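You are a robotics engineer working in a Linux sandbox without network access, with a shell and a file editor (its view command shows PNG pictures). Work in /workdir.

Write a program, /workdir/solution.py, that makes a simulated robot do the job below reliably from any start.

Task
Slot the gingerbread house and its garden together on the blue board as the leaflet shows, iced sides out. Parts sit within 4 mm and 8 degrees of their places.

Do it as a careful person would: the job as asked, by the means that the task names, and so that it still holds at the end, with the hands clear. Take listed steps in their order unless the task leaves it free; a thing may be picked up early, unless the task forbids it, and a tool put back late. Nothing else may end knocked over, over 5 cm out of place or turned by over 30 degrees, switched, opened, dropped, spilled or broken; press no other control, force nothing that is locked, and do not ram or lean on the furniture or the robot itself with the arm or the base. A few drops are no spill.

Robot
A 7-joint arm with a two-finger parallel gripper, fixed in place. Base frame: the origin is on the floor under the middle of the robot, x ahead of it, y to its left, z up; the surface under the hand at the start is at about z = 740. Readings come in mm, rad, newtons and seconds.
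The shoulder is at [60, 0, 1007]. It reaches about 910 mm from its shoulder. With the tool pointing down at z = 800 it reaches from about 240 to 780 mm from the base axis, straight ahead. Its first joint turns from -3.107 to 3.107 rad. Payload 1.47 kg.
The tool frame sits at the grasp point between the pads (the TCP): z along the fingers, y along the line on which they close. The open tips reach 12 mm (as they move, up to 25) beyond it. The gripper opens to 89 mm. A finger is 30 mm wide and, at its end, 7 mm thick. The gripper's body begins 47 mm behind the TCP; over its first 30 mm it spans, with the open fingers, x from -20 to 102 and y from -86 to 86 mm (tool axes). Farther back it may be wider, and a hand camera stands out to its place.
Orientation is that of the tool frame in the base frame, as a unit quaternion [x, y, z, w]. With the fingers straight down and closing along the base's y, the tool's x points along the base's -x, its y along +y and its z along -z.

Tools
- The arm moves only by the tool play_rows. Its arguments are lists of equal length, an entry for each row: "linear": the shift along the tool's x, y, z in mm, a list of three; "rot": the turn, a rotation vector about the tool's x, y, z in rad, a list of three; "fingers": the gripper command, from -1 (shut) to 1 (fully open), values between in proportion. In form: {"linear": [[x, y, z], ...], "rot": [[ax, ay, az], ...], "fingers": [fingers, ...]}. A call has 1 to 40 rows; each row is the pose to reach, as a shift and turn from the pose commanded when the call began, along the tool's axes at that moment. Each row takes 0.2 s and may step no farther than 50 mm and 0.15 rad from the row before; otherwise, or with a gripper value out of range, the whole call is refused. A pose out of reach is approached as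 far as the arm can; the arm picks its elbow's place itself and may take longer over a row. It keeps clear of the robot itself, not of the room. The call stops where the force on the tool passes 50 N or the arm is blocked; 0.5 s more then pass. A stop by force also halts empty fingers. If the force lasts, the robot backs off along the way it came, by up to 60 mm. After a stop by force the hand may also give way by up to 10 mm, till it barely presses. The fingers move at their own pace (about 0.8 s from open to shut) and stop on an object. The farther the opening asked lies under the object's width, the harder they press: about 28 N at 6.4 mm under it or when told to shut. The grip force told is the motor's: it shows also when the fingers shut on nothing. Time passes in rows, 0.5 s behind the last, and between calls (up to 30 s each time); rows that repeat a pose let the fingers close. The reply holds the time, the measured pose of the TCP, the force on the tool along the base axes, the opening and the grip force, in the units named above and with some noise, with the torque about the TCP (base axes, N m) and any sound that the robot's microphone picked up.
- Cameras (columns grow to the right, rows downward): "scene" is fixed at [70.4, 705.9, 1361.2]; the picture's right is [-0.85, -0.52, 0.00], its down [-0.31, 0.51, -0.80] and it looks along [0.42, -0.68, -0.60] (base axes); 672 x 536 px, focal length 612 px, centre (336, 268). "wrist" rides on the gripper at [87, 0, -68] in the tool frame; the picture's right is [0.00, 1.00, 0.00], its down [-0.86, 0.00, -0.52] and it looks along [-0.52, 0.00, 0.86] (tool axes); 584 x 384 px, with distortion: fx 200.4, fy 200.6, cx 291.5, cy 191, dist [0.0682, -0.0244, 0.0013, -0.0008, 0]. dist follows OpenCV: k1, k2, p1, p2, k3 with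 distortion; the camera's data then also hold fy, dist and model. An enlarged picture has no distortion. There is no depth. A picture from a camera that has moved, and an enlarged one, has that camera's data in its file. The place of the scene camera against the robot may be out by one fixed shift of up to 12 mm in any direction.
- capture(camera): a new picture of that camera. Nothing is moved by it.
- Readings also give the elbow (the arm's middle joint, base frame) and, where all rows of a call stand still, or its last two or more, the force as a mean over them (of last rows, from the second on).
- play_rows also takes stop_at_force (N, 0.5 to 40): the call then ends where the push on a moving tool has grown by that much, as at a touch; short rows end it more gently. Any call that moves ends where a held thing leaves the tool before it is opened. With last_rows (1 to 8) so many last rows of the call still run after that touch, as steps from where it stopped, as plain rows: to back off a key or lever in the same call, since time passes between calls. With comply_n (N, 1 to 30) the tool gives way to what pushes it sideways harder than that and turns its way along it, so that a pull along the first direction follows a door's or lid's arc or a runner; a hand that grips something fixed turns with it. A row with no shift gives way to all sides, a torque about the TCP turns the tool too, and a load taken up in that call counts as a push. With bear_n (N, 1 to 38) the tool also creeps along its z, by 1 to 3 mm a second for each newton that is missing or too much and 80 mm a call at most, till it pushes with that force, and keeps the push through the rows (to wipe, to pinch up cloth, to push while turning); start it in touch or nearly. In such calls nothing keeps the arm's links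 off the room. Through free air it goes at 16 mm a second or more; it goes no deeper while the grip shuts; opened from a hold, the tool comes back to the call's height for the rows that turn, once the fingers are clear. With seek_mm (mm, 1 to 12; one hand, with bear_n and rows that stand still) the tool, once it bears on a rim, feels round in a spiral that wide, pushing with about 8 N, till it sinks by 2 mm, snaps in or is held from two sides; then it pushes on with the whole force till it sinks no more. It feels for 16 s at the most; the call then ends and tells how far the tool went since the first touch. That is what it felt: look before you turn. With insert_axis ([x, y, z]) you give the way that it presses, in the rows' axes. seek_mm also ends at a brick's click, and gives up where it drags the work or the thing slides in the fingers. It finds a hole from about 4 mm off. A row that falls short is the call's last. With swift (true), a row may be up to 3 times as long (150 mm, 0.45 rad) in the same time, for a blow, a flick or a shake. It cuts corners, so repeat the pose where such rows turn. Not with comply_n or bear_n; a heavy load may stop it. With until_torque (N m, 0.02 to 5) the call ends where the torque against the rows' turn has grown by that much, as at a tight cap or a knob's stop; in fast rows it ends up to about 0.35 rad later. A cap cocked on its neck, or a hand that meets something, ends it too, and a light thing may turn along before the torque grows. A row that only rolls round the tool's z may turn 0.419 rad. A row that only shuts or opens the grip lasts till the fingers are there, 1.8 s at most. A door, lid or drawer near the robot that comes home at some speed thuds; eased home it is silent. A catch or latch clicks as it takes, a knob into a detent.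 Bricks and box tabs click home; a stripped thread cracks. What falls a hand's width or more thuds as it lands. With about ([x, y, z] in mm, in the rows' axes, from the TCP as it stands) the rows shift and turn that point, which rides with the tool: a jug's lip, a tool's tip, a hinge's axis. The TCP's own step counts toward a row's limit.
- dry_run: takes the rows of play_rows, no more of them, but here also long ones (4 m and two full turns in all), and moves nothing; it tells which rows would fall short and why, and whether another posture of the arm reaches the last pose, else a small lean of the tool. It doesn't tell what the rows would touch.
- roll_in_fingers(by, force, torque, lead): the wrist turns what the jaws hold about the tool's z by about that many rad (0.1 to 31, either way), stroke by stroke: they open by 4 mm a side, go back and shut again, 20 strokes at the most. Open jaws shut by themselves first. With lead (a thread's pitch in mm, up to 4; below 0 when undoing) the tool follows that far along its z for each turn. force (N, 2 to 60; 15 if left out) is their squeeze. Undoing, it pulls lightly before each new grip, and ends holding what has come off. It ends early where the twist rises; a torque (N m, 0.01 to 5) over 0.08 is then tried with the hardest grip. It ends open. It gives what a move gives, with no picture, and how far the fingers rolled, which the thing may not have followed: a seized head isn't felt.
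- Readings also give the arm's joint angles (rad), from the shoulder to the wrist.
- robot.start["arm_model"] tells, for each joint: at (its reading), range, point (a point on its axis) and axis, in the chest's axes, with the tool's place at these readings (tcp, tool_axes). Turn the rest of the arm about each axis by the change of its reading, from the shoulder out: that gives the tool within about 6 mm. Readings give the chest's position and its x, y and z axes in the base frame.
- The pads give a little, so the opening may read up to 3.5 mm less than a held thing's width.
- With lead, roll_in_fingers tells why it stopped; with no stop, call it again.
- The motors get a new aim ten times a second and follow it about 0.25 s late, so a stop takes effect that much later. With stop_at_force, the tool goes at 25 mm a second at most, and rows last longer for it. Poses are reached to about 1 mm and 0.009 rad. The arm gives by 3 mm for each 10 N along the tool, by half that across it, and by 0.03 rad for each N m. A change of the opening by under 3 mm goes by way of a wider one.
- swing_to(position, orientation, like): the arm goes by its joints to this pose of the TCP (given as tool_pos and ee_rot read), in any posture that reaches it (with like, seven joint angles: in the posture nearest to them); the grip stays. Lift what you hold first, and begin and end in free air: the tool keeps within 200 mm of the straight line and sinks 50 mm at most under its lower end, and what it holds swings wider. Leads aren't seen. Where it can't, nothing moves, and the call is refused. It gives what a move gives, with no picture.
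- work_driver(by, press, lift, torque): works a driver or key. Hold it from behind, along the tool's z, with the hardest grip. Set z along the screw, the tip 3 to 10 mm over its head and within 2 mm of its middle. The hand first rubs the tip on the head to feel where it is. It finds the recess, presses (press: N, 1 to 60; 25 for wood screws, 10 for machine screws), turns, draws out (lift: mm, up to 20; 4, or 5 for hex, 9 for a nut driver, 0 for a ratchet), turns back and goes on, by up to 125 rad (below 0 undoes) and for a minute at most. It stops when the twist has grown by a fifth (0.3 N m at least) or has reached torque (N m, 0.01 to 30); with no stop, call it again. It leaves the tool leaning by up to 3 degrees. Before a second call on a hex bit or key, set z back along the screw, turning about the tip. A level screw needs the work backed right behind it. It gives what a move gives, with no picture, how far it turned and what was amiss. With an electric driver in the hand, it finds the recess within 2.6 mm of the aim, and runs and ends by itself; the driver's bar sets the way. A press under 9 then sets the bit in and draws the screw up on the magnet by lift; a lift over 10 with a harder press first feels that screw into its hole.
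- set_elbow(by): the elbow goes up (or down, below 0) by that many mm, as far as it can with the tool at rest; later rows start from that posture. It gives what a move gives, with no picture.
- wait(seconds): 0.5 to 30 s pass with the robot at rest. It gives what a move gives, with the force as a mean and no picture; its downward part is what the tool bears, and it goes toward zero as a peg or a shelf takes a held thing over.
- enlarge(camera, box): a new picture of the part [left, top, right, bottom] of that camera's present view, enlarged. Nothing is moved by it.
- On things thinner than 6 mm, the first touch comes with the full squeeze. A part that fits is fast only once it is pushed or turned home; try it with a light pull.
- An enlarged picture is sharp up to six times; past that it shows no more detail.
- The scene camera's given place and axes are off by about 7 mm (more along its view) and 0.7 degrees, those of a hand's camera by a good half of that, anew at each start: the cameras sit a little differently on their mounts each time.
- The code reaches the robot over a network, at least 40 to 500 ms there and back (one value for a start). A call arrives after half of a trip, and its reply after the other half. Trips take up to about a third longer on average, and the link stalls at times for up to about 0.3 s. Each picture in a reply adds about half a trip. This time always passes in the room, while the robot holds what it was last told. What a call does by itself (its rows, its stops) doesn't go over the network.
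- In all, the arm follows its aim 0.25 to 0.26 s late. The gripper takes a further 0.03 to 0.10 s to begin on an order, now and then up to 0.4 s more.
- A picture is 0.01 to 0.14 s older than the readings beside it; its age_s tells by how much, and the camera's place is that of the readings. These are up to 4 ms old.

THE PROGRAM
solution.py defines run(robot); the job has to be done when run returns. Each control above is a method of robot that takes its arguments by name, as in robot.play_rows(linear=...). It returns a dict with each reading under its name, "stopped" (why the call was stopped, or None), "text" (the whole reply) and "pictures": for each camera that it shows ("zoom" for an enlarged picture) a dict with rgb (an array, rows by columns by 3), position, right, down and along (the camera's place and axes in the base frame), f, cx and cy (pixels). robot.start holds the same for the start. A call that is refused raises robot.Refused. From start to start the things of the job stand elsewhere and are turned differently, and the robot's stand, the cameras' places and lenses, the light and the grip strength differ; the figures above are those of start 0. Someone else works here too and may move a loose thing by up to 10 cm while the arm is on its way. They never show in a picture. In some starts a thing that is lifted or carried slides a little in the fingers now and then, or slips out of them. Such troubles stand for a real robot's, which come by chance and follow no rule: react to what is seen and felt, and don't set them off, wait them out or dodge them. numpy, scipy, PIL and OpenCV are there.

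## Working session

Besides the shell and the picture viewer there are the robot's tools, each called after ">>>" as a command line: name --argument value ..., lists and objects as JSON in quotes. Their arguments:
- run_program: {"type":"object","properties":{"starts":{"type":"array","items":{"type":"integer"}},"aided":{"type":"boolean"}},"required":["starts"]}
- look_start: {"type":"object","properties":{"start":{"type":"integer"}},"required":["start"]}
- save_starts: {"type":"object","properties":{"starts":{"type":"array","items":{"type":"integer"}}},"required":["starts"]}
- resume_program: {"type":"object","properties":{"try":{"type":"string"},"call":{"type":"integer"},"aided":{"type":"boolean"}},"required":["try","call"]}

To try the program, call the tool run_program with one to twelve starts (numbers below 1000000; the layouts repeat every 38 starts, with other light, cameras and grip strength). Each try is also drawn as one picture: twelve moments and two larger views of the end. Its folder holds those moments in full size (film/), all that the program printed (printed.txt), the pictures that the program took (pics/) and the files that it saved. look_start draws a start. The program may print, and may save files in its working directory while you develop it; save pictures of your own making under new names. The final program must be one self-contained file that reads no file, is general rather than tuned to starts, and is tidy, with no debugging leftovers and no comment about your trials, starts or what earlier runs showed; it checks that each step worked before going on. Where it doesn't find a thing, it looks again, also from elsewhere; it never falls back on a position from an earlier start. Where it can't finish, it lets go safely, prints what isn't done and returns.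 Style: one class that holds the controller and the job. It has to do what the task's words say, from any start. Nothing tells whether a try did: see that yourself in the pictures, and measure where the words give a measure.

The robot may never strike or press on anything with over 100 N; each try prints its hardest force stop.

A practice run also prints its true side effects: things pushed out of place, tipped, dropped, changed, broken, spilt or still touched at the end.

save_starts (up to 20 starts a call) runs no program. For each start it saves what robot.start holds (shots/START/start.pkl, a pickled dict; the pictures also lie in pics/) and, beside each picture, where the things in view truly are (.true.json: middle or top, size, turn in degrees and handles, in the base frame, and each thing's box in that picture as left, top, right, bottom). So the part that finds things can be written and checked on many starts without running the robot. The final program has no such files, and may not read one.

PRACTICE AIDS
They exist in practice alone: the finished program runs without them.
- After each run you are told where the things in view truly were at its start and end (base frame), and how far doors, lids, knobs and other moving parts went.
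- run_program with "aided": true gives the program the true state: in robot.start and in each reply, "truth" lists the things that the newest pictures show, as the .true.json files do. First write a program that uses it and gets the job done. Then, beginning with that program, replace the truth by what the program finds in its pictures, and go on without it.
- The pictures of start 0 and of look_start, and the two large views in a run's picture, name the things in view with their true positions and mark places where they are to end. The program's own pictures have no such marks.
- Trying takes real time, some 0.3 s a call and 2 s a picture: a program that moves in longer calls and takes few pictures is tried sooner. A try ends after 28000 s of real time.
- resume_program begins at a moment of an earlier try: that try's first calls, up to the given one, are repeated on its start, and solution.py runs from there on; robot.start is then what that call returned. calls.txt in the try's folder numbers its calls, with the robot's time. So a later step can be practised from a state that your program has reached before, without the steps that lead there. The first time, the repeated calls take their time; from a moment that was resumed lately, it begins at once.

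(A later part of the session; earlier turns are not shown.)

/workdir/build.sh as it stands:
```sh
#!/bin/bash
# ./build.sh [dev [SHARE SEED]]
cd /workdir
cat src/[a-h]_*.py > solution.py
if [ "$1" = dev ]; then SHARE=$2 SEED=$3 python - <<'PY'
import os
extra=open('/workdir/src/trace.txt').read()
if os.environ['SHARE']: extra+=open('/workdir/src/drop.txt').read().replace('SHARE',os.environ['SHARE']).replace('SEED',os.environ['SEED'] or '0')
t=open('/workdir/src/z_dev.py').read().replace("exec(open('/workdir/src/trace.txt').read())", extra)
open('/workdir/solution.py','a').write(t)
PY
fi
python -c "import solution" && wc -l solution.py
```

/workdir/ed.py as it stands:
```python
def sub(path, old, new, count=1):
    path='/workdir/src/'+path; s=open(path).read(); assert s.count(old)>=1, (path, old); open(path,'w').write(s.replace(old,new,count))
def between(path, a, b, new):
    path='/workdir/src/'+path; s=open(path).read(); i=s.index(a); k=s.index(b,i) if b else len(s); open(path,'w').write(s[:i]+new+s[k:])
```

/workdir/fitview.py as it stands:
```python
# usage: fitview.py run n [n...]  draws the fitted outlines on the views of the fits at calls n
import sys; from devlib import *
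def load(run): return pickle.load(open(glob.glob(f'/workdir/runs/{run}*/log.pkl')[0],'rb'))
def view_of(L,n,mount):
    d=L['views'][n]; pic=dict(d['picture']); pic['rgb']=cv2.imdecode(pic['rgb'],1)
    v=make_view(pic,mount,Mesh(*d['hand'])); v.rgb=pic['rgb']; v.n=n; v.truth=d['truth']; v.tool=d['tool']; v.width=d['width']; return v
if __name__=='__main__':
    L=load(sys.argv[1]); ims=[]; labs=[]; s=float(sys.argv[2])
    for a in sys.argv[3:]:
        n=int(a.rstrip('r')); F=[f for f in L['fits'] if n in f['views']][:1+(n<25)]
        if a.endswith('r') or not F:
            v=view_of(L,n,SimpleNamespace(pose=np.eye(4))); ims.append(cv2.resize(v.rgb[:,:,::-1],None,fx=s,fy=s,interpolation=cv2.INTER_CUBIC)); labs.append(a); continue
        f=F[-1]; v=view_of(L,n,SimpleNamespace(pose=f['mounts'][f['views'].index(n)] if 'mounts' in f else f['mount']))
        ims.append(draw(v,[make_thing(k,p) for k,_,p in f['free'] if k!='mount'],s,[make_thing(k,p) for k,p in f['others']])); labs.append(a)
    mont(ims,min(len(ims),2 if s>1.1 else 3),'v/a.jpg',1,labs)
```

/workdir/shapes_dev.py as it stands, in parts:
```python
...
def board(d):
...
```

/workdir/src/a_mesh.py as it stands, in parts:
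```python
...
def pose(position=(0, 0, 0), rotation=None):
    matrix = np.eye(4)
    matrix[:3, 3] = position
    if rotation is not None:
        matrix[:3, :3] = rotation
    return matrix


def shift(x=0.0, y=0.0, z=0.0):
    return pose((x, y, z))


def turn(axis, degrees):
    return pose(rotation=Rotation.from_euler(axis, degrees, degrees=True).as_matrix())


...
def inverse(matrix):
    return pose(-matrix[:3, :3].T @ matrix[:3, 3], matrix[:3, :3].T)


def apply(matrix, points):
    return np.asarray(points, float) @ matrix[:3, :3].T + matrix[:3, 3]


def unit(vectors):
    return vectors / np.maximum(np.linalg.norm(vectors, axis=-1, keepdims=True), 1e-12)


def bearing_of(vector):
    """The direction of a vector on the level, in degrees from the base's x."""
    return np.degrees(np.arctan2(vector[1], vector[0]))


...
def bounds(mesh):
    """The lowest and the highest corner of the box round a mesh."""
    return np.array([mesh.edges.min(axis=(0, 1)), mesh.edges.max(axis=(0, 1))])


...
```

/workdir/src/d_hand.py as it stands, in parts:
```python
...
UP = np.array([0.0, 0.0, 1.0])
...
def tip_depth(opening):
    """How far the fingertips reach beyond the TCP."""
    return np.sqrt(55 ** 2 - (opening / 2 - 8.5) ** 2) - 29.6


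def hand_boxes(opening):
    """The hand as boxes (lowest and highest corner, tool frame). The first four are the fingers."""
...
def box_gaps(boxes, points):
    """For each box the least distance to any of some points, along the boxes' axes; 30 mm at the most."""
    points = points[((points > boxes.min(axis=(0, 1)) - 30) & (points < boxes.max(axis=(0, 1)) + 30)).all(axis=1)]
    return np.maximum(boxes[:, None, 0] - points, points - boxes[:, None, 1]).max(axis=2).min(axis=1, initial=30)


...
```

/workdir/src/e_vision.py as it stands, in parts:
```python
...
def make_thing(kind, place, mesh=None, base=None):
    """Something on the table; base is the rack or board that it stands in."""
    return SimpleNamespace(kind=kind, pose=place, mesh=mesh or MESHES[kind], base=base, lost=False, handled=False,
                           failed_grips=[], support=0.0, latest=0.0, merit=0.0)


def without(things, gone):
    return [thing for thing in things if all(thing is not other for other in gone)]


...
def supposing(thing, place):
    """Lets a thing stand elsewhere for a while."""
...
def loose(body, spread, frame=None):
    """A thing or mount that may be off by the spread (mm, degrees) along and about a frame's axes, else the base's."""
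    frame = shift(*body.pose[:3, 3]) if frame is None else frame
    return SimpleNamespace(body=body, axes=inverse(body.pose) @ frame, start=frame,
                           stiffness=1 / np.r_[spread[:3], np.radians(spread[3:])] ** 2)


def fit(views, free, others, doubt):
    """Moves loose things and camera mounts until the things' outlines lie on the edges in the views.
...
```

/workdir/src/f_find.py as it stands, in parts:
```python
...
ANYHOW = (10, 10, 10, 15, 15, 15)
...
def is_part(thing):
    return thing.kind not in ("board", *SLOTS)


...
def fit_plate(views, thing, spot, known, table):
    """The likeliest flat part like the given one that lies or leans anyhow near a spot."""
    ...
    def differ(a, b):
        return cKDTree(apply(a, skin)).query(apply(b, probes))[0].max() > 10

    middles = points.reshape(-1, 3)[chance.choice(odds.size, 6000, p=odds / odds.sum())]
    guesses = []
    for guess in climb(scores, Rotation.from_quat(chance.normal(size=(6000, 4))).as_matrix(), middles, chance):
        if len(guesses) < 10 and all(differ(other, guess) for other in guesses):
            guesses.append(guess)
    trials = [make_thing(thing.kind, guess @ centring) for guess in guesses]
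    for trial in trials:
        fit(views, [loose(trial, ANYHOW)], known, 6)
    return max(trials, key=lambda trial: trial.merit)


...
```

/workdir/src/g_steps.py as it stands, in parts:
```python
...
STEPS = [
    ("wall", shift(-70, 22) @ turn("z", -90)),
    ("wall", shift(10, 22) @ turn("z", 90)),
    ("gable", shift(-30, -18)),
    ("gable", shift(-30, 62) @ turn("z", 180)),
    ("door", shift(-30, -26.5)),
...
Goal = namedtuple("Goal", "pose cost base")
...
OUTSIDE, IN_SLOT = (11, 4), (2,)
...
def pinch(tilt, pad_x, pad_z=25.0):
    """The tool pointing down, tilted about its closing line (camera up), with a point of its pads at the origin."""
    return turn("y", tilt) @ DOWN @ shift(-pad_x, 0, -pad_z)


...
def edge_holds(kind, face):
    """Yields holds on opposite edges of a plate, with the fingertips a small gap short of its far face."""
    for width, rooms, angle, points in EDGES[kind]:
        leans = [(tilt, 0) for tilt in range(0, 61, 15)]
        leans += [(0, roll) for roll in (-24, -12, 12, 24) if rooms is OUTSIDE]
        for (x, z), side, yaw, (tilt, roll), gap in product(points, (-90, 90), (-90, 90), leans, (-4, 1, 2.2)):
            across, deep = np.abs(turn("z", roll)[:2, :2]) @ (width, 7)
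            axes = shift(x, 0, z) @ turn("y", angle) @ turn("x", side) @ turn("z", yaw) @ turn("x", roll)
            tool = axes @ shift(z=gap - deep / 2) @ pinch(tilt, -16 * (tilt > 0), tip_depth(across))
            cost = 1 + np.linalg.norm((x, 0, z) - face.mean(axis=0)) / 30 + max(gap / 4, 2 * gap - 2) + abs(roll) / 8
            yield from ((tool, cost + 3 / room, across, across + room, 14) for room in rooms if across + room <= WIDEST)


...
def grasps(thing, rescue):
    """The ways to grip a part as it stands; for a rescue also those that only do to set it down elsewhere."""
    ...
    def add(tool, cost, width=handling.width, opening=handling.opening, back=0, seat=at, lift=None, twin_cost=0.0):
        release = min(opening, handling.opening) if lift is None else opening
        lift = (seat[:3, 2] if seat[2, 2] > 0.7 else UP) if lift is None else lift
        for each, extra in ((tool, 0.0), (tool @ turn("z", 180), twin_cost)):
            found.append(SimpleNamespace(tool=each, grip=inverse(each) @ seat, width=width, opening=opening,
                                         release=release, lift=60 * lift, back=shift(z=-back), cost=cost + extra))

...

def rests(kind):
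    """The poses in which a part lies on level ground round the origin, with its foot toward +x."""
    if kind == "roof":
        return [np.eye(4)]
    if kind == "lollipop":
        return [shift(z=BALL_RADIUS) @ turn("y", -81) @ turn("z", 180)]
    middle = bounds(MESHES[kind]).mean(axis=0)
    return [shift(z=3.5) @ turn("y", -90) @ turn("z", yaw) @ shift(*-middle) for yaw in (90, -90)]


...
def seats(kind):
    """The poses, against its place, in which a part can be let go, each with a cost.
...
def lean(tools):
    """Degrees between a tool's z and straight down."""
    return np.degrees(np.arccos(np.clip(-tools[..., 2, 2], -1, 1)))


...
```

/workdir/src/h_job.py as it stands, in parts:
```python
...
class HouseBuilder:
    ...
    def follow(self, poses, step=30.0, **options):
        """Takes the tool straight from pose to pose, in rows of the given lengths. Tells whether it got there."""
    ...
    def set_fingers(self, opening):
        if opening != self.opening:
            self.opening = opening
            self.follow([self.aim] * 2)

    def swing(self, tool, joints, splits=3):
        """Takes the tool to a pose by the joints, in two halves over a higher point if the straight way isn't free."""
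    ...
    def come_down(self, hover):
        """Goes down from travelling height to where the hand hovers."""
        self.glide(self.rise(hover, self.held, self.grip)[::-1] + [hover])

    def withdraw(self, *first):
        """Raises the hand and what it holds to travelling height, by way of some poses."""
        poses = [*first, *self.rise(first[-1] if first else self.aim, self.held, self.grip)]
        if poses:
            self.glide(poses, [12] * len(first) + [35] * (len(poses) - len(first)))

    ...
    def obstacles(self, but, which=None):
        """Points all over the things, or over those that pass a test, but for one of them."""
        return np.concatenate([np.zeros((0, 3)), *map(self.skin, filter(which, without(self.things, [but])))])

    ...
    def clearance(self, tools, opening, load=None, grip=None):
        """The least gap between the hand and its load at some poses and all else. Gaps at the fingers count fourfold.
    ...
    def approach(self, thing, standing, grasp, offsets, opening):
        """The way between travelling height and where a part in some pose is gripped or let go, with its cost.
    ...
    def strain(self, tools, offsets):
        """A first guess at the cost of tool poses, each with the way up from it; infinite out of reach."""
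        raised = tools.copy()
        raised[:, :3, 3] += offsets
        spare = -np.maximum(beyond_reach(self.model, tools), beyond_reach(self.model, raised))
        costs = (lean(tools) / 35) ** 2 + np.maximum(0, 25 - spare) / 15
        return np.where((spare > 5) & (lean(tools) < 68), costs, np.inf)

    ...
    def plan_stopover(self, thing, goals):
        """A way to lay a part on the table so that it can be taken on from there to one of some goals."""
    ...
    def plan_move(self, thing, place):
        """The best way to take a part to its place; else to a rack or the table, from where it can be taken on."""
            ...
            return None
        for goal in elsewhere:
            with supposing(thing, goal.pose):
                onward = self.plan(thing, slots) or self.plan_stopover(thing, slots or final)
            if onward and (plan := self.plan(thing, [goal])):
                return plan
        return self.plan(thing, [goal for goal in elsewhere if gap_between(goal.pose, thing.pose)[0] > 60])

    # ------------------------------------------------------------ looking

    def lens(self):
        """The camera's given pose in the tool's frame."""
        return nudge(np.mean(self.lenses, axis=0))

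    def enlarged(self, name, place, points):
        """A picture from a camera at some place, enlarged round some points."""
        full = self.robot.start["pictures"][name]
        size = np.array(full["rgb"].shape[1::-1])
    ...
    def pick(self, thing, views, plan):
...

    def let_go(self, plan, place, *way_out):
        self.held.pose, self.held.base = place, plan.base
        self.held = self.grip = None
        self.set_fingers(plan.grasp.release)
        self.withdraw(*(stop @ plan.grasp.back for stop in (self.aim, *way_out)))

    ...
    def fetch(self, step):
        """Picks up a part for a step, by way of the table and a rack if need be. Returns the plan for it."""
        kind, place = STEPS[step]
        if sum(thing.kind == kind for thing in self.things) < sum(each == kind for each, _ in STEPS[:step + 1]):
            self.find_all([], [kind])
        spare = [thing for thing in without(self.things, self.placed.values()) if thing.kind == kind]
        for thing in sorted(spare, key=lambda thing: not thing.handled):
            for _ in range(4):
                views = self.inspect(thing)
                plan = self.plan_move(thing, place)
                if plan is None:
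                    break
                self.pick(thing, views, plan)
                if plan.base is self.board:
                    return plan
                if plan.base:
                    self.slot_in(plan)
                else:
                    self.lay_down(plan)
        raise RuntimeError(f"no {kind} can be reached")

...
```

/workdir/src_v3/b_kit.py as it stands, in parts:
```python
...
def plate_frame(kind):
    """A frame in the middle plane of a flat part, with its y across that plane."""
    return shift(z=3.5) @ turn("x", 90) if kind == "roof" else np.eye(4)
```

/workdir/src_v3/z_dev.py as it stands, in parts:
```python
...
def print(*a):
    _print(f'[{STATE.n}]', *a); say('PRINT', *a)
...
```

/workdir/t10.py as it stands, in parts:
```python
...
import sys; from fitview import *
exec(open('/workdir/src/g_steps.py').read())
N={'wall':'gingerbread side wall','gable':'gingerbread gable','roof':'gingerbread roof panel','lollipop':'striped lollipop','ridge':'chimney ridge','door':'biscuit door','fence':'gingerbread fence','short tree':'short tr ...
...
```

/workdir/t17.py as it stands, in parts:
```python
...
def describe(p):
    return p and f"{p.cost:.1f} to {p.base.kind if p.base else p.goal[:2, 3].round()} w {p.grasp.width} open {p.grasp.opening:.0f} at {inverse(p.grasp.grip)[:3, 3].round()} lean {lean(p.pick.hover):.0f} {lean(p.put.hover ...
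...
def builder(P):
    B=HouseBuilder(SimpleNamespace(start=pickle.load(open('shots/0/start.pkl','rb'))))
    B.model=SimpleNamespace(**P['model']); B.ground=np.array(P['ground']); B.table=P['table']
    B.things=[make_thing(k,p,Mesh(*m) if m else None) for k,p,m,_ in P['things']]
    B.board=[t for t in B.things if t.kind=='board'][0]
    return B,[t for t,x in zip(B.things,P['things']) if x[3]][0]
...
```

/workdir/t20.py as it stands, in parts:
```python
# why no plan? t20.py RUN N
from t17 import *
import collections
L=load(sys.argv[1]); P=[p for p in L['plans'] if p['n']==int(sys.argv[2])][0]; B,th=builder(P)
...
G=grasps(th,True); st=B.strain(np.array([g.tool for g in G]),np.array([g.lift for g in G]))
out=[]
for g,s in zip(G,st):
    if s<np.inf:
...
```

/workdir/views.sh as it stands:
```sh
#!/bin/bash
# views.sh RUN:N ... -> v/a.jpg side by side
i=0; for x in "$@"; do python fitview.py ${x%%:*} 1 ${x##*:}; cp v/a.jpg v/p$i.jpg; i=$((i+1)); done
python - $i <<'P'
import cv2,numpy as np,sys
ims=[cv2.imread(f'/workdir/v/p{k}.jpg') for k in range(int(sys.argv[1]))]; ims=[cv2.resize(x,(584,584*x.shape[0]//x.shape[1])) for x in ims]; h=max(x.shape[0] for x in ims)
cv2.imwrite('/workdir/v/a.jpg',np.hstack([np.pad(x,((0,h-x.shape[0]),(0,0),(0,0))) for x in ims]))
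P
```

```bash
cd /workdir; python - <<'E'
from ed import *
sub('f_find.py','''    trials = [make_thing(thing.kind, guess @ centring) for guess in guesses]
    for trial in trials:
        fit(views, [loose(trial, ANYHOW)], known, 6)
    return max(trials, key=lambda trial: trial.merit)
''','''    best = best_fit([guess @ centring for guess in guesses])
    hub = shift(*bounds(thing.mesh).mean(axis=0)) @ plate_frame(thing.kind)
    return best_fit([best.pose @ hub @ turn("y", angle) @ inverse(hub) for angle in (0, 90, 180, 270)])
''')
sub('f_find.py','''        return cKDTree(apply(a, skin)).query(apply(b, probes))[0].max() > 10

''','''        return cKDTree(apply(a, skin)).query(apply(b, probes))[0].max() > 10

    def best_fit(poses):
        trials = [make_thing(thing.kind, each) for each in poses]
        for trial in trials:
            fit(views, [loose(trial, ANYHOW)], known, 6)
        return max(trials, key=lambda trial: trial.merit)

''')
E
cat > t26.py <<'E'
# replay the logged plate searches
from fitview import *
import time
for run in sys.argv[1:]:
    L=load(run)
    for S in L.get('searches',[]):
        k=S['kind']; mount=SimpleNamespace(pose=S['mount']); V=[view_of(L,n,mount) for n in S['views']]
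        known=[make_thing(a,p) for a,p in S['known']]; t0=time.time()
        t=fit_plate(V,make_thing(k,np.eye(4)),S['spot'],known,S['table'])
        old=make_thing(k,S['pose']); fit(V,[loose(old,ANYHOW)],known,2)
        print(run,S['views'][0],k,'sup %.2f merit %.0f'%(t.support,t.merit),'old %.2f %.0f'%(old.support,old.merit),'in-plane turn %.0f'%np.degrees(np.arccos(np.clip(t.pose[:3,2]@old.pose[:3,2],-1,1))),'%.0fs'%(time.time()-t0),flush=True)
E
cat devlib.py | head -20; ./build.sh dev; python t26.py 031_start24 031_start25 031_start27 031_start28 031_start29 030_start21 030_start22 030_start23
```

```text
import glob, pickle, time, sys
exec(''.join(open(f).read() for f in sorted(glob.glob('/workdir/src/[a-f]_*.py'))))
from mont import mont
np.set_printoptions(precision=2, suppress=True, linewidth=200)
CAM = pose([86.6, 0, -68.4], np.array([[0, 1, 0], [-0.8553, 0, -0.518], [-0.518, 0, 0.8553]]).T)
def load_views(run, mount):
    out = {}; log = pickle.load(open(f'/workdir/runs/{run}/log.pkl', 'rb'))
    for d in log:
        if 'zoom' in d['pictures']:
            v = make_view(d['pictures']['zoom'], mount, moved(hand_mesh(d['width'] or 89), pose(d['p'], d['R']))); v.rgb = d['pictures']['zoom']['rgb']; v.truth = d.get('truth'); out[d['tag']] = v
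    return out
def draw(v, things, s=2, others=()):
    im = cv2.resize(v.rgb[:, :, ::-1], None, fx=s, fy=s, interpolation=cv2.INTER_CUBIC)
    scene = join(world_mesh(list(things) + list(others)) + [v.hand])
    for t in things:
        l = outline(v, moved(t.mesh, t.pose), scene)
        for p, c in zip(l.pixels, l.change):
            cv2.circle(im, tuple(((p + .5) * s - .5).round().astype(int)), 1, (0, 255, 255) if c.any() else (255, 0, 255), -1)
    return im
def show(T): return f'{T[:3,3]} yaw {heading(T):.2f} tilt {np.degrees(np.arccos(min(1,T[2,2]))):.1f}'
1995 solution.py
031_start24 57 wall sup 0.93 merit 422 old 0.70 227 in-plane turn 180 5s
031_start25 172 door sup 0.99 merit 183 old 0.99 183 in-plane turn 0 3s
031_start25 325 ridge sup 0.85 merit 289 old 0.85 289 in-plane turn 0 4s
031_start25 488 roof sup 0.89 merit 334 old 0.89 335 in-plane turn 0 7s
031_start27 336 roof sup 0.97 merit 455 old 0.97 455 in-plane turn 0 6s
031_start27 385 roof sup 0.89 merit 426 old 0.89 425 in-plane turn 0 6s
031_start28 236 roof sup 0.91 merit 505 old 0.91 505 in-plane turn 0 5s
031_start28 312 roof sup 0.89 merit 354 old 0.89 354 in-plane turn 0 5s
031_start28 412 tall tree sup 0.93 merit 374 old 0.93 373 in-plane turn 0 3s
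031_start29 192 gable sup 0.94 merit 388 old 0.94 385 in-plane turn 0 6s
031_start29 264 door sup 0.96 merit 198 old 0.96 198 in-plane turn 0 3s
031_start29 392 ridge sup 0.97 merit 351 old 0.97 351 in-plane turn 0 5s
031_start29 438 ridge sup 0.96 merit 261 old 0.96 262 in-plane turn 0 4s
031_start29 480 ridge sup 0.97 merit 297 old 0.97 297 in-plane turn 0 5s
031_start29 589 roof sup 0.89 merit 295 old 0.90 294 in-plane turn 0 7s
030_start21 84 wall sup 0.92 merit 407 old 0.77 236 in-plane turn 180 4s
030_start21 131 wall sup 0.95 merit 586 old 0.95 584 in-plane turn 0 5s
030_start21 281 gable sup 0.96 merit 538 old 0.97 536 in-plane turn 0 6s
030_start21 413 roof sup 0.99 merit 481 old 0.99 481 in-plane turn 0 6s
030_start22 84 wall sup 0.88 merit 274 old 0.89 274 in-plane turn 0 4s
030_start22 260 ridge sup 0.81 merit 240 old 0.81 239 in-plane turn 0 4s
030_start22 395 roof sup 0.87 merit 513 old 0.87 513 in-plane turn 0 5s
030_start23 84 wall sup 0.97 merit 360 old 0.97 360 in-plane turn 0 4s
030_start23 183 gable sup 0.83 merit 454 old 0.83 454 in-plane turn 0 5s
```

```bash
cd /workdir; python t20.py 031_start26 521; python t25.py 031_start26 521; python t20.py 031_start29 648; python t25.py 031_start29 648;  python t20.py 030_start21 468; ./views.sh 031_start26:521 031_start29:648 030_start21:468
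```

```text
lollipop [ 459.6 -132.5  761.1] axes [[0.66, 0.75, 0.06], [0.4, -0.42, 0.82], [0.63, -0.51, -0.58]] in board [-28.  -48.5   9. ]
470 470 0
inf gap -9.9 (22.8, 33) 56 [-19.  -8.  -5.]
inf gap -11.7 (22.8, 33) 56 [-21.  -2.  -3.]
inf gap -11.8 (22.8, 33) 24 [-17.   1. -13.]
inf gap -11.8 (22.8, 33) 32 [-18.  -1. -11.]
inf gap -11.8 (22.8, 33) 32 [-18.  -1. -11.]
rests [[401.0, 295.0], [401.0, 295.0], [701.0, 295.0], [701.0, 295.0], [491.0, 295.0], [401.0, -230.0], [581.0, 295.0], [581.0, 295.0], [671.0, 220.0]]
['leaflet', 'board', 'wall rack', 'wall', 'wall', 'gable']
33 56 [-19.  -8.  -5.] table 12.0 [('board', 0, np.float64(0.4)), ('wall', 2, np.float64(4.8)), ('gable', 0, np.float64(5.3)), ('door', 1, np.float64(0.1)), ('lollipop', 5, np.float64(-5.0)), ('lollipop', 1, np.float64(-2.5))]
33 48 [-19.  -6.  -7.] table 0.1 [('board', 0, np.float64(0.9)), ('wall', 3, np.float64(4.8)), ('gable', 1, np.float64(4.3)), ('garden rack', 16, np.float64(-4.7)), ('door', 0, np.float64(0.1)), ('lollipop', 4, np.float64(-8.4)), ('lollipop', 0, np.float64(-2.9))]
33 48 [-20.  -4.  -6.] table 11.9 [('board', 0, np.float64(-3.2)), ('gable', 0, np.float64(1.8)), ('door', 0, np.float64(-3.0)), ('roof', 8, np.float64(5.2)), ('lollipop', 5, np.float64(0.1)), ('lollipop', 1, np.float64(1.9))]
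33 48 [-20.  -3.  -6.] table 0.1 [('board', 1, np.float64(-3.1)), ('wall', 5, np.float64(3.3)), ('gable', 1, np.float64(0.6)), ('garden rack', 16, np.float64(-3.2)), ('door', 1, np.float64(-3.2)), ('roof', 9, np.float64(0.9)), ('lollipop', 4, np.float64(1.9)), ('lollipop', 0, np.float64(3.7))]
33 24 [-17.   1. -13.] table 12.5 [('board', 1, np.float64(-3.4)), ('wall', 0, np.float64(4.7)), ('wall', 5, np.float64(-6.0)), ('gable', 1, np.float64(-1.4)), ('door', 1, np.float64(-3.1)), ('roof', 7, np.float64(-7.0)), ('lollipop', 6, np.float64(-8.6)), ('lollipop', 0, np.float64(1.9))]
roof [762.8 168.6 765.3] axes [[0.16, -0.87, 0.47], [-0.98, -0.18, 0.01], [0.08, -0.46, -0.88]] in board [-174.6   21.5   12.2]
2762 396 0
inf gap -3.5 (np.float64(76.0), np.float64(87.0)) 40 [ -0. -30. -18.]
inf gap -3.5 (np.float64(76.0), np.float64(87.0)) 40 [ -0. -30. -18.]
inf gap -4.2 (np.float64(76.0), np.float64(87.0)) 40 [ -0. -55. -18.]
inf gap -4.2 (np.float64(76.0), np.float64(87.0)) 40 [ -0. -55. -18.]
inf gap -5.1 (np.float64(76.0), np.float64(80.0)) 40 [ -0. -30. -18.]
rests [[495.0, 54.0], [495.0, 54.0], [495.0, 429.0], [495.0, 429.0], [495.0, -426.0], [495.0, -426.0]]
-3.5 leaflet 76 87 40 [-0.0, -30.0, -18.0] 30.0 0.3
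-3.5 leaflet 76 87 40 [-0.0, -30.0, -18.0] 30.0 0.3
-4.2 leaflet 76 87 40 [-0.0, -55.0, -18.0] 30.0 0.3
-4.2 leaflet 76 87 40 [-0.0, -55.0, -18.0] 30.0 0.3
-5.1 leaflet 76 80 40 [-0.0, -30.0, -18.0] 30.0 0.3
-5.1 leaflet 76 80 40 [-0.0, -30.0, -18.0] 30.0 0.3
-5.8 leaflet 76 87 51 [-0.0, -24.0, -18.0] 30.0 0.3
-5.8 leaflet 76 87 51 [0.0, -24.0, -18.0] 30.0 0.4
['leaflet', 'board', 'wall rack', 'wall', 'wall', 'gable']
87 40 [ -0. -30. -18.] table -0.9 [('roof', 1, np.float64(5.5))]
80 40 [ -0. -55. -18.] table -1.4 [('roof', 1, np.float64(2.0))]
80 63 [ -0. -18. -17.] table -1.7 [('wall rack', 11, np.float64(-4.7)), ('roof', 1, np.float64(2.0))]
80 51 [  0.   1. -18.] table -1.3 [('wall rack', 1, np.float64(-2.2)), ('roof', 1, np.float64(2.0))]
87 51 [ -0. -24. -17.] table -3.1 [('board', 16, np.float64(5.8)), ('wall rack', 8, np.float64(-3.6)), ('roof', 1, np.float64(5.5))]
roof [705.4  87.8 765.8] axes [[-0.85, -0.25, 0.46], [-0.28, 0.96, -0.01], [-0.44, -0.13, -0.89]] in board [-180.3   19.9   13.1]
2762 218 0
inf gap -3.8 (np.float64(72.27661128236828), np.float64(76.27661128236828)) 3 [ 0. 50.  3.]
inf gap -3.8 (np.float64(72.27661128236828), np.float64(76.27661128236828)) 3 [ 0. 50.  3.]
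inf gap -3.8 (np.float64(72.27661128236828), np.float64(76.27661128236828)) 3 [ 0. 50.  3.]
inf gap -3.8 (np.float64(72.27661128236828), np.float64(76.27661128236828)) 3 [ 0. 50.  3.]
inf gap -3.8 (np.float64(72.27661128236828), np.float64(76.27661128236828)) 3 [ 0. 25.  3.]
rests [[395.0, -358.0], [395.0, -358.0], [485.0, -358.0], [485.0, -358.0], [575.0, -373.0], [395.0, 212.0], [665.0, -388.0], [395.0, -268.0]]
```

View /workdir/v/a.jpg

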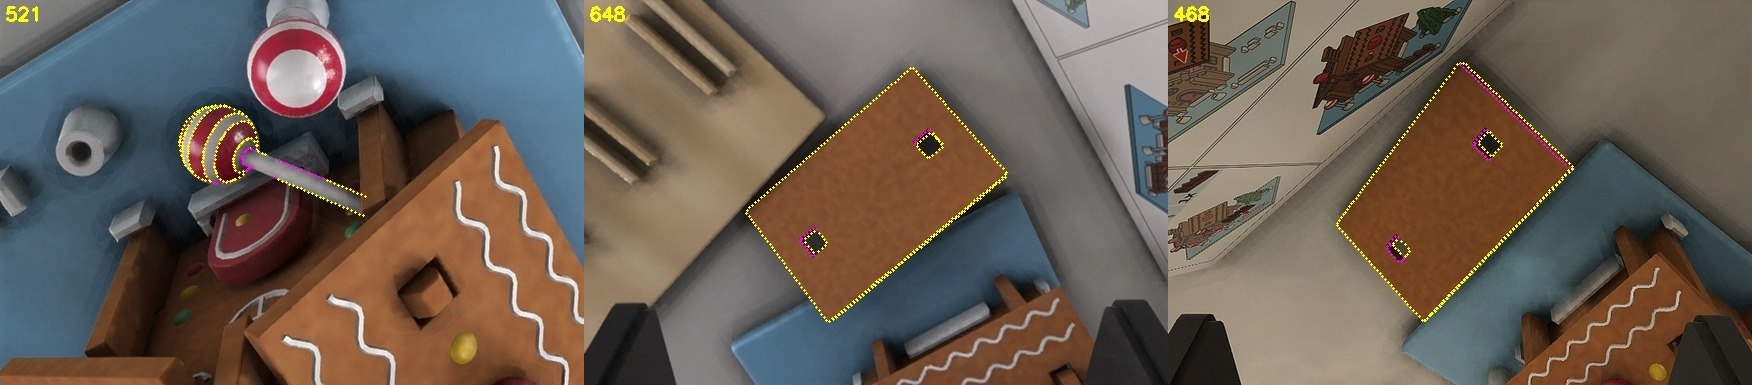

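```bash
cd /workdir; cp -r src src_v4; python - <<'E'
from ed import *
sub('g_steps.py','''def rests(kind):''','''def shoves(points, bearing, table):
    """Yields poses of the shut hand just behind some points, to push them in one direction, each with a cost."""
    axes = shift(*points[:, :2].mean(axis=0), table) @ turn("z", bearing)
    points = apply(inverse(axes), points)
    for aside in (0, -15, 15, -30, 30):
        lane = points[np.abs(points[:, 1] - aside) < 6]
        for yaw, tilt, roll in product(range(0, 360, 45), (0, 20, 40), (0, -20, 20)) if len(lane) else ():
            tool = turn("z", yaw) @ turn("x", roll) @ pinch(tilt, 0)
            tips = apply(tool, list(product((-16, 16), (-7, 7), [tip_depth(0)])))
            x, _, z = lane[lane[:, 0].argmin()]
            yield axes @ shift(x - 6 - tips[:, 0].max(), aside, max(z - 6, 1.5) - tips[:, 2].min()) @ tool, abs(aside) / 15


def rests(kind):''')
sub('h_job.py','''    # ------------------------------------------------------------ looking
''','''    def plan_shove(self, thing):
        """The best way to push a part that can't be gripped to where it has more room; None if there is none."""
        skin, others, options = self.skin(thing), cKDTree(self.obstacles(thing)), []
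        for bearing in range(0, 360, 15):
            ways = apply(turn("z", bearing), np.arange(0, 81, 10)[:, None] * (1, 0, 0))
            rooms = others.query(skin + ways[:, None])[0]
            touching = (rooms < 3).sum(axis=1)
            ways = ways[np.logical_and.accumulate(touching <= 1.2 * touching[0] + 3)]
            gain = rooms[len(ways) - 1].mean() - rooms[0].mean()
            if gain > 2:
                options += [(cost - gain / 4 + self.strain(np.array([tool, shift(*ways[-1]) @ tool]), 60 * UP).max(),
                             tool, ways) for tool, cost in shoves(skin, bearing, self.table)]
        for cost, tool, ways in sorted(options, key=lambda option: option[0]):
            with supposing(thing, shift(*ways[-1]) @ thing.pose):
                if cost == np.inf or self.clearance([shift(*way) @ tool for way in ways], 0) < 3:
                    continue
            touch = SimpleNamespace(grip=inverse(tool) @ thing.pose, back=np.eye(4))
            plan = self.approach(thing, thing.pose, touch, [60 * UP], 0)
            if plan.cost < np.inf:
                plan.start, plan.way = tool, ways[-1]
                return plan
        return None

    # ------------------------------------------------------------ looking
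''')
sub('h_job.py','''    def let_go(self''','''    def shove(self, thing, plan):
        """Pushes a part along with the shut fingers, until it meets something at the most."""
        self.swing(plan.top, plan.joints)
        self.set_fingers(0.0)
        self.come_down(plan.hover)
        self.follow([plan.start, shift(*plan.way) @ plan.start], 4, stop_at_force=4)
        thing.pose, thing.lost = shift(*(self.tool - plan.start)[:2, 3]) @ thing.pose, True
        self.withdraw(shift(*3 * UP - 5 * unit(plan.way)) @ self.aim)

    def let_go(self''')
sub('h_job.py','''                if plan is None:
                    break
                self.pick(thing, views, plan)
''','''                if plan is None:
                    if thing.base or not (plan := self.plan_shove(thing)):
                        break
                    self.shove(thing, plan)
                    continue
                self.pick(thing, views, plan)
''')
E
cat > t27.py <<'E'
from t17 import *
for a in sys.argv[1:]:
    run,n=a.split(':'); L=load(run); P=[p for p in L['plans'] if p['n']==int(n)][0]; B,th=builder(P)
    for k in range(3):
        t0=time.time(); p=B.plan_shove(th)
        print(a,th.kind,th.pose[:3,3],p and (p.way,'in board',B.board.pose[:3,:3].T@p.way,p.start[:3,3],round(lean(p.start))),'%.0fs'%(time.time()-t0),flush=True)
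        if not p: break
        th.pose=shift(*(p.way-6*unit(p.way)))@th.pose; t0=time.time(); q=B.plan_move(th,P['place']); print('   then',describe(q),'%.0fs'%(time.time()-t0),flush=True)
        if q: break
E
python t27.py 031_start26:521 031_start29:648 030_start21:468
```

```text
031_start26:521 lollipop [ 459.6 -132.5  761.1] None 14s
031_start29:648 roof [762.8 168.6 765.3] None 0s
030_start21:468 roof [705.4  87.8 765.8] (array([-20.7,  77.3,   0. ]), 'in board', array([ -0.9, -80. ,   0. ]), array([724.6,   7.9, 781.4]), 0) 1s
   then 16.8 to [ 374. -346.] w 7 open 17 at [52. 51.  3.] lean 64 30 2s
```

```bash
cd /workdir; cat > t28.py <<'E'
from t17 import *
for a in sys.argv[1:]:
    run,n=a.split(':'); L=load(run); P=[p for p in L['plans'] if p['n']==int(n)][0]; self,thing=builder(P)
    skin, others = self.skin(thing), cKDTree(self.obstacles(thing))
    print(a, 'board yaw', bearing_of(self.board.pose[:,0]), [(t.kind,t.pose[:2,3].round().tolist(),round(bearing_of(t.pose[:,0]))) for t in self.things if not is_part(t)])
    for bearing in range(0, 360, 15):
        ways = apply(turn("z", bearing), np.arange(0, 121, 10)[:, None] * (1, 0, 0))
        rooms = others.query(skin + ways[:, None])[0]
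        touching = (rooms < 3).sum(axis=1)
        k=np.logical_and.accumulate(touching <= 1.2 * touching[0] + 3).sum()
        S=[t for t,c in shoves(skin,bearing,self.table)]
        S=[t for t,s in zip(S,self.strain(np.array(S),60*UP)) if s<np.inf]
        print(bearing,touching,k,'%.1f'%(rooms[k-1].mean()-rooms[0].mean()),len(S), k>1 and S and '%.1f'%max(self.clearance([t],0) for t in S))
E
python t28.py 031_start26:521 031_start29:648
```

```text
031_start26:521 board yaw -2.1370447780777653 [('board', [489.0, -85.0], -2), ('wall rack', [500.0, 137.0], -76), ('garden rack', [542.0, -332.0], -85)]
0 [50 51 57 54 72 49 33 38 38 24 18 12 23] 4 -1.9 288 -2.7
15 [50 68 78 74 77 81 49 48 28 20 22  6 12] 1 0.0 288 False
30 [ 50  88  94 109 116 103  97  56  20  13  13  19  68] 1 0.0 288 False
45 [ 50 101  98 114  92 122 106  72  50  37  45  74  88] 1 0.0 288 False
60 [ 50 111 127 114  78  68  71 111 125 109 105  81  75] 1 0.0 288 False
75 [ 50 105 130 103  53  11  17  12  23  49  58  88  89] 1 0.0 288 False
90 [50 98 98 61 43 25 26 22 17 26 47 43 40] 1 0.0 288 False
105 [ 50 114 113 112  40  25  30  43  42  75  87 111  84] 1 0.0 288 False
120 [ 50 105 135 139  93  74  66 107 114  84  69  43  55] 1 0.0 216 False
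135 [ 50  90 111 104 110 122 117  57  37  24  23  13  22] 1 0.0 216 False
150 [ 50  67  91 112 132 118  90  34  35  22  32  25  14] 1 0.0 216 False
165 [50 58 67 84 68 52 24 26  7 25 28  8  0] 2 -0.4 216 2.2
180 [50 47 42 46 68 37  4 17 14 19 23  2  0] 4 -1.4 288 -3.8
195 [50 34 28 61 80 68 32 20 19 32 33 16  0] 4 -0.4 288 -5.3
210 [ 50  37  23  69 108  88  45  24  23  22   5   0   0] 3 1.3 288 -0.9
225 [50 39 20 45 75 56 25 12  0  0  0  0  0] 4 0.9 288 -6.3
240 [50 35 15 22 39 24  4  0  0  0  0  0  0] 13 38.8 288 -11.3
255 [50 32 16 13 33 25  0  0  0  0  0  0  0] 13 23.1 288 -10.3
270 [50 26 21 10 23 17  0  0  0  0  0  0  0] 13 17.5 288 -15.0
285 [50 26 21 22 24 21  0  0  0  0  0  0  0] 13 18.4 288 -12.5
300 [50 25 21 33 39 24 11  0  0  0  0  0  0] 13 24.2 216 -16.0
315 [50 24 28 73 80 55 24 22  0  0  0  0  0] 3 1.9 216 -1.0
330 [ 50  27  50  69 126  75  37  37  35  26  22  11   0] 3 0.7 216 -1.9
345 [ 50  32  44  60  70  56  49  71 102  85  76  71  59] 4 -1.5 216 0.0
031_start29:648 board yaw -92.19576462679252 [('board', [735.0, -5.0], -92), ('wall rack', [636.0, 254.0], -74), ('garden rack', [592.0, -236.0], -89)]
0 [ 0  0  0  0  0  0  2 12  9 18  9 20 13] 7 -2.4 252 30.0
15 [ 0  0  0  0  0  0  2  8 11 11 11 17 11] 7 0.4 251 30.0
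30 [ 0  7 21 30 20 15 18 17  9 12  4  9 26] 1 0.0 246 False
45 [ 0 21 38 22 31 27 23 18 21  5 16 13 12] 1 0.0 235 False
60 [ 0 36 27 37 35 35 19 17 20 12  5  9 15] 1 0.0 211 False
75 [ 0 42 36 44 39 37 26 28 33 38 50 44 14] 1 0.0 196 False
90 [ 0 42 37 45 50 61 60 69 65 68 81 83 66] 1 0.0 175 False
105 [  0  45  39  49  61  70  79  89  84 103 128 133 140] 1 0.0 159 False
120 [  0  44  44  53  54  75  78  85  99 145 154 176 174] 1 0.0 137 False
135 [  0  46  42  62  60  71 100  98 105 100 138 161 193] 1 0.0 117 False
150 [  0  32  47  50  62  79  99  93 109  97 117 116 139] 1 0.0 99 False
165 [ 0 24 54 51 44 69 82 78 90 81 83 90 81] 1 0.0 82 False
180 [ 0  8 29 44 54 61 67 58 68 63 65 66 69] 1 0.0 74 False
195 [ 0  0  1  1  1  2  2  3  7 17 27 36 33] 8 -11.9 66 12.3
210 [ 0  0  0  0  0 11 23 35 47 39 57 68 72] 5 -9.5 78 16.2
225 [  0   0   0   0  19  32  61  65  75 113 140 154 176] 4 -8.7 86 19.5
240 [  0   0   0  10  25  62  71 106 157 172 240 291 306] 3 -6.3 105 6.0
255 [  0   0   0  19  42  65 107 152 217 236 314 288 270] 3 -6.5 124 6.0
270 [  0   0   0  19  53  69 114 201 223 279 313 305 235] 3 -6.3 144 6.0
285 [  0   0   0  16  43  70  83 142 203 232 274 272 194] 3 -5.7 164 6.0
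300 [  0   0   0   4  27  42  71  91 132 159 204 213 213] 3 -4.6 183 -7.4
315 [  0   0   0   0  11  27  43  76  80 117 138 130  88] 4 -5.8 204 -7.0
330 [ 0  0  0  0  0  0 11 35 38 42 38 51 27] 6 -8.5 221 12.8
345 [ 0  0  0  0  0  0  1  9  5 12 12 15 28] 7 -6.9 246 27.1
```

```bash
cd /workdir; python - <<'E'
from ed import *
sub('g_steps.py','''        leans = [(tilt, 0) for tilt in range(0, 61, 15)]
        leans += [(0, roll) for roll in (-24, -12, 12, 24) if rooms is OUTSIDE]
''','''        leans = product(range(0, 61, 15), (0, -12, 12, -24, 24) if rooms is OUTSIDE else (0,))
''')
E
python t17.py 031_start29 648; python t17.py 030_start21 468; cat > t29.py <<'E'
from t17 import *
L=load('031_start26'); P=[p for p in L['plans'] if p['n']==521][0]; B,th=builder(P)
other=[t for t in B.things if t.kind=='lollipop' and t is not th][0]
final=[Goal(B.board.pose @ STEPS[10][1] @ seat, cost, B.board) for seat, cost in seats('lollipop')]
t0=time.time(); print(describe(B.plan_stopover(other,final)),time.time()-t0)
B.things=without(B.things,[other]); print(describe(B.plan_move(th,P['place'])),time.time()-t0)
E
python t29.py
```

```text
648 roof 11.0 to [494.  59.] w 75.79459949149354 open 87 at [  2. -36.  -8.] lean 22 22 52s
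468 roof None 48s
5.1 to [419. 305.] w 22.8 open 33 at [ 5.  1. 20.] lean 8 29 2.084967851638794
None 134.6117286682129
```

```bash
cd /workdir; cat > t29.py <<'E'
from t17 import *
L=load('031_start26'); P=[p for p in L['plans'] if p['n']==521][0]; B,th=builder(P)
other=[t for t in B.things if t.kind=='lollipop' and t is not th][0]
if len(sys.argv)>1: B.things=without(B.things,[other])
G=grasps(th,True)
best=sorted([(-B.clearance([g.tool],g.opening),i) for i,g in enumerate(G)])[:24:2]
for _,i in best:
    g=G[i]; boxes=hand_boxes(g.opening)
    print(round(g.opening),round(lean(g.tool)),inverse(g.grip)[:3,3].round(),(inverse(B.board.pose)@g.tool)[:3,1:3].T.round(1).tolist(),
      [(t.kind,int(x.argmin()),float(x.min().round(1))) for t in B.things for x in [box_gaps(boxes,apply(inverse(g.tool),B.skin(t)))] if x.min()<3])
E
python t29.py 1
```

```text
33 56 [-19.  -8.  -5.] [[1.0, 0.1, 0.0], [-0.0, 0.8, -0.6]] [('board', 0, 0.4), ('door', 1, 0.1), ('lollipop', 1, -2.5)]
33 24 [-17.   1. -13.] [[-1.0, -0.1, -0.0], [-0.0, 0.4, -0.9]] [('board', 1, -2.6), ('gable', 1, 1.3), ('door', 0, 0.1), ('roof', 12, 2.4), ('lollipop', 0, -2.9)]
33 32 [-18.  -1. -11.] [[-1.0, -0.1, -0.0], [-0.0, 0.5, -0.8]] [('board', 1, -1.5), ('gable', 1, 2.0), ('door', 0, 0.1), ('lollipop', 0, -2.9)]
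33 40 [-19.  -4.  -9.] [[1.0, 0.1, 0.0], [-0.0, 0.6, -0.8]] [('board', 0, 0.2), ('gable', 0, 2.0), ('door', 1, 0.1), ('lollipop', 1, -2.9)]
33 48 [-19.  -6.  -7.] [[-1.0, -0.1, -0.0], [-0.0, 0.7, -0.7]] [('board', 0, 0.9), ('garden rack', 16, -4.7), ('door', 0, 0.1), ('lollipop', 0, -2.9)]
33 48 [-18.  -6.  -8.] [[1.0, -0.1, 0.0], [0.1, 0.7, -0.7]] [('board', 1, 0.4), ('door', 1, -2.7), ('lollipop', 1, -3.1)]
33 40 [-18.  -4. -10.] [[1.0, -0.1, 0.0], [0.1, 0.6, -0.8]] [('board', 1, -0.7), ('door', 1, -3.0), ('lollipop', 1, -3.1)]
33 56 [-20.  -4.  -3.] [[0.9, 0.5, 0.0], [-0.4, 0.7, -0.6]] [('board', 0, -3.1), ('gable', 0, 1.9), ('door', 0, -3.2)]
33 48 [-20.  -4.  -6.] [[0.9, 0.4, 0.0], [-0.3, 0.7, -0.7]] [('board', 0, -3.2), ('gable', 0, 1.8), ('door', 0, -3.0), ('lollipop', 1, 1.9)]
33 32 [-18.  -1. -11.] [[1.0, -0.1, 0.0], [0.1, 0.5, -0.8]] [('board', 1, -1.7), ('wall', 2, 2.4), ('gable', 1, 0.8), ('door', 1, -3.0), ('ridge', 16, -1.6), ('lollipop', 1, -3.2)]
33 32 [-18.  -1. -11.] [[0.9, 0.5, 0.0], [-0.2, 0.5, -0.8]] [('board', 0, -3.1), ('wall', 4, -3.3), ('gable', 0, -2.6), ('door', 0, -3.2), ('ridge', 16, -4.2), ('roof', 8, -5.9)]
33 40 [-19.  -2.  -8.] [[0.9, 0.5, 0.0], [-0.3, 0.6, -0.8]] [('board', 0, -3.1), ('wall', 4, 0.0), ('gable', 0, -2.0), ('door', 0, -3.2), ('roof', 8, -2.8)]
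```

```bash
cd /workdir; python - <<'E'
from ed import *
between('g_steps.py','''        for skew, tilt in product((-12, 12, *range(-75, 90, 25)''','''        for along, tilt in product((24, 31, 38)''','''        for skew, tilt in product((-12, 12, *range(-75, 90, 25), 90, -120, 120, -150, 150, 180), range(-48, 57, 8)):
            # In a tight spot the ball is taken nearer to the pads' corners.
            for outward, opening in ((0, 33), (3, 28)):
                hold = pinch(tilt, -(9.7 + outward) * np.sign(tilt), 18.7 + outward - 2 * (tilt == 0))
                add(ball @ turn("z", skew) @ hold, abs(skew) / 25 * (at[2, 2] <= 0.7) + 2 * outward, opening=opening,
                    seat=seat)
''')
E
python t29.py; python t29.py 1
```

```text
28 56 [-24.  -5.  -5.] [[0.9, 0.5, 0.0], [-0.4, 0.7, -0.6]] [('board', 0, -0.6), ('gable', 0, 1.8), ('door', 0, -1.7), ('lollipop', 1, 2.6)]
28 48 [-24.  -3.  -8.] [[-0.9, -0.5, -0.0], [-0.3, 0.7, -0.7]] [('board', 1, -0.8), ('wall', 5, 2.5), ('gable', 1, 1.8), ('garden rack', 16, -0.7), ('door', 1, -2.0), ('roof', 7, 2.3), ('lollipop', 4, 2.2), ('lollipop', 0, 1.2)]
33 56 [-19.  -8.  -5.] [[1.0, 0.1, 0.0], [-0.0, 0.8, -0.6]] [('board', 0, 0.4), ('door', 1, 0.1), ('lollipop', 5, -5.0), ('lollipop', 1, -2.5)]
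28 48 [-23.  -4.  -8.] [[0.9, 0.4, 0.0], [-0.3, 0.7, -0.7]] [('board', 0, -0.5), ('gable', 0, 1.3), ('door', 0, -2.7), ('lollipop', 5, 0.5), ('lollipop', 1, -0.5)]
28 40 [-22.  -2. -11.] [[-0.9, -0.4, -0.0], [-0.3, 0.6, -0.8]] [('board', 1, -0.9), ('wall', 5, 2.3), ('gable', 1, 0.7), ('door', 1, -2.8), ('roof', 7, 0.7), ('lollipop', 4, -2.6), ('lollipop', 0, -0.6)]
28 32 [-21.  -0. -14.] [[0.9, 0.4, 0.0], [-0.2, 0.5, -0.8]] [('board', 0, -1.5), ('wall', 4, -1.8), ('gable', 0, -2.4), ('door', 0, -2.9), ('ridge', 16, -4.8), ('roof', 6, -3.1), ('lollipop', 7, -4.8), ('lollipop', 1, -0.6)]
33 56 [-21.  -2.  -3.] [[0.8, 0.7, 0.0], [-0.5, 0.6, -0.6]] [('board', 0, -2.9), ('wall', 4, 0.6), ('gable', 0, 0.6), ('door', 0, -2.9), ('roof', 8, -4.0)]
33 32 [-18.  -1. -11.] [[1.0, 0.1, 0.0], [-0.0, 0.5, -0.8]] [('board', 0, -1.5), ('gable', 0, 2.0), ('door', 1, 0.1), ('ridge', 16, -0.5), ('lollipop', 7, -9.9), ('lollipop', 1, -2.9)]
33 40 [-19.  -4.  -9.] [[-1.0, -0.1, -0.0], [-0.0, 0.6, -0.8]] [('board', 1, 0.2), ('gable', 1, 2.0), ('door', 0, 0.1), ('lollipop', 6, -10.4), ('lollipop', 0, -2.9)]
33 48 [-19.  -6.  -7.] [[1.0, 0.1, 0.0], [-0.0, 0.7, -0.7]] [('board', 1, 0.9), ('door', 1, 0.1), ('lollipop', 5, -8.4), ('lollipop', 1, -2.9)]
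28 40 [-22.  -2. -11.] [[0.9, 0.5, 0.0], [-0.3, 0.6, -0.8]] [('board', 0, -1.4), ('wall', 4, -0.2), ('gable', 0, -0.2), ('door', 0, -3.0), ('roof', 8, -1.6), ('lollipop', 5, -0.4), ('lollipop', 1, 1.2)]
33 56 [-17. -10.  -9.] [[0.9, -0.4, 0.0], [0.3, 0.8, -0.6]] [('board', 1, -2.5), ('door', 1, -2.7), ('lollipop', 7, -9.7), ('lollipop', 1, -3.0)]
28 56 [-24.  -5.  -5.] [[0.9, 0.5, 0.0], [-0.4, 0.7, -0.6]] [('board', 0, -0.6), ('gable', 0, 1.8), ('door', 0, -1.7), ('lollipop', 1, 2.6)]
28 48 [-24.  -3.  -8.] [[-0.9, -0.5, -0.0], [-0.3, 0.7, -0.7]] [('board', 1, -0.8), ('wall', 5, 2.5), ('gable', 1, 1.8), ('garden rack', 16, -0.7), ('door', 1, -2.0), ('roof', 7, 2.3), ('lollipop', 0, 1.2)]
33 56 [-19.  -8.  -5.] [[1.0, 0.1, 0.0], [-0.0, 0.8, -0.6]] [('board', 0, 0.4), ('door', 1, 0.1), ('lollipop', 1, -2.5)]
28 48 [-23.  -4.  -8.] [[0.9, 0.4, 0.0], [-0.3, 0.7, -0.7]] [('board', 0, -0.5), ('gable', 0, 1.3), ('door', 0, -2.7), ('lollipop', 1, -0.5)]
28 40 [-22.  -2. -11.] [[-0.9, -0.4, -0.0], [-0.3, 0.6, -0.8]] [('board', 1, -0.9), ('wall', 5, 2.3), ('gable', 1, 0.7), ('door', 1, -2.8), ('roof', 7, 0.7), ('lollipop', 0, -0.6)]
28 32 [-21.  -0. -14.] [[0.9, 0.4, 0.0], [-0.2, 0.5, -0.8]] [('board', 0, -1.5), ('wall', 4, -1.8), ('gable', 0, -2.4), ('door', 0, -2.9), ('ridge', 16, -4.8), ('roof', 6, -3.1), ('lollipop', 1, -0.6)]
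33 56 [-21.  -2.  -3.] [[0.8, 0.7, 0.0], [-0.5, 0.6, -0.6]] [('board', 0, -2.9), ('wall', 4, 0.6), ('gable', 0, 0.6), ('door', 0, -2.9), ('roof', 8, -4.0)]
33 32 [-18.  -1. -11.] [[1.0, 0.1, 0.0], [-0.0, 0.5, -0.8]] [('board', 0, -1.5), ('gable', 0, 2.0), ('door', 1, 0.1), ('ridge', 16, -0.5), ('lollipop', 1, -2.9)]
33 40 [-19.  -4.  -9.] [[-1.0, -0.1, -0.0], [-0.0, 0.6, -0.8]] [('board', 1, 0.2), ('gable', 1, 2.0), ('door', 0, 0.1), ('lollipop', 0, -2.9)]
33 48 [-19.  -6.  -7.] [[1.0, 0.1, 0.0], [-0.0, 0.7, -0.7]] [('board', 1, 0.9), ('door', 1, 0.1), ('lollipop', 1, -2.9)]
28 40 [-22.  -2. -11.] [[0.9, 0.5, 0.0], [-0.3, 0.6, -0.8]] [('board', 0, -1.4), ('wall', 4, -0.2), ('gable', 0, -0.2), ('door', 0, -3.0), ('roof', 8, -1.6), ('lollipop', 1, 1.2)]
33 56 [-17. -10.  -9.] [[0.9, -0.4, 0.0], [0.3, 0.8, -0.6]] [('board', 1, -2.5), ('door', 1, -2.7), ('lollipop', 1, -3.0)]
```

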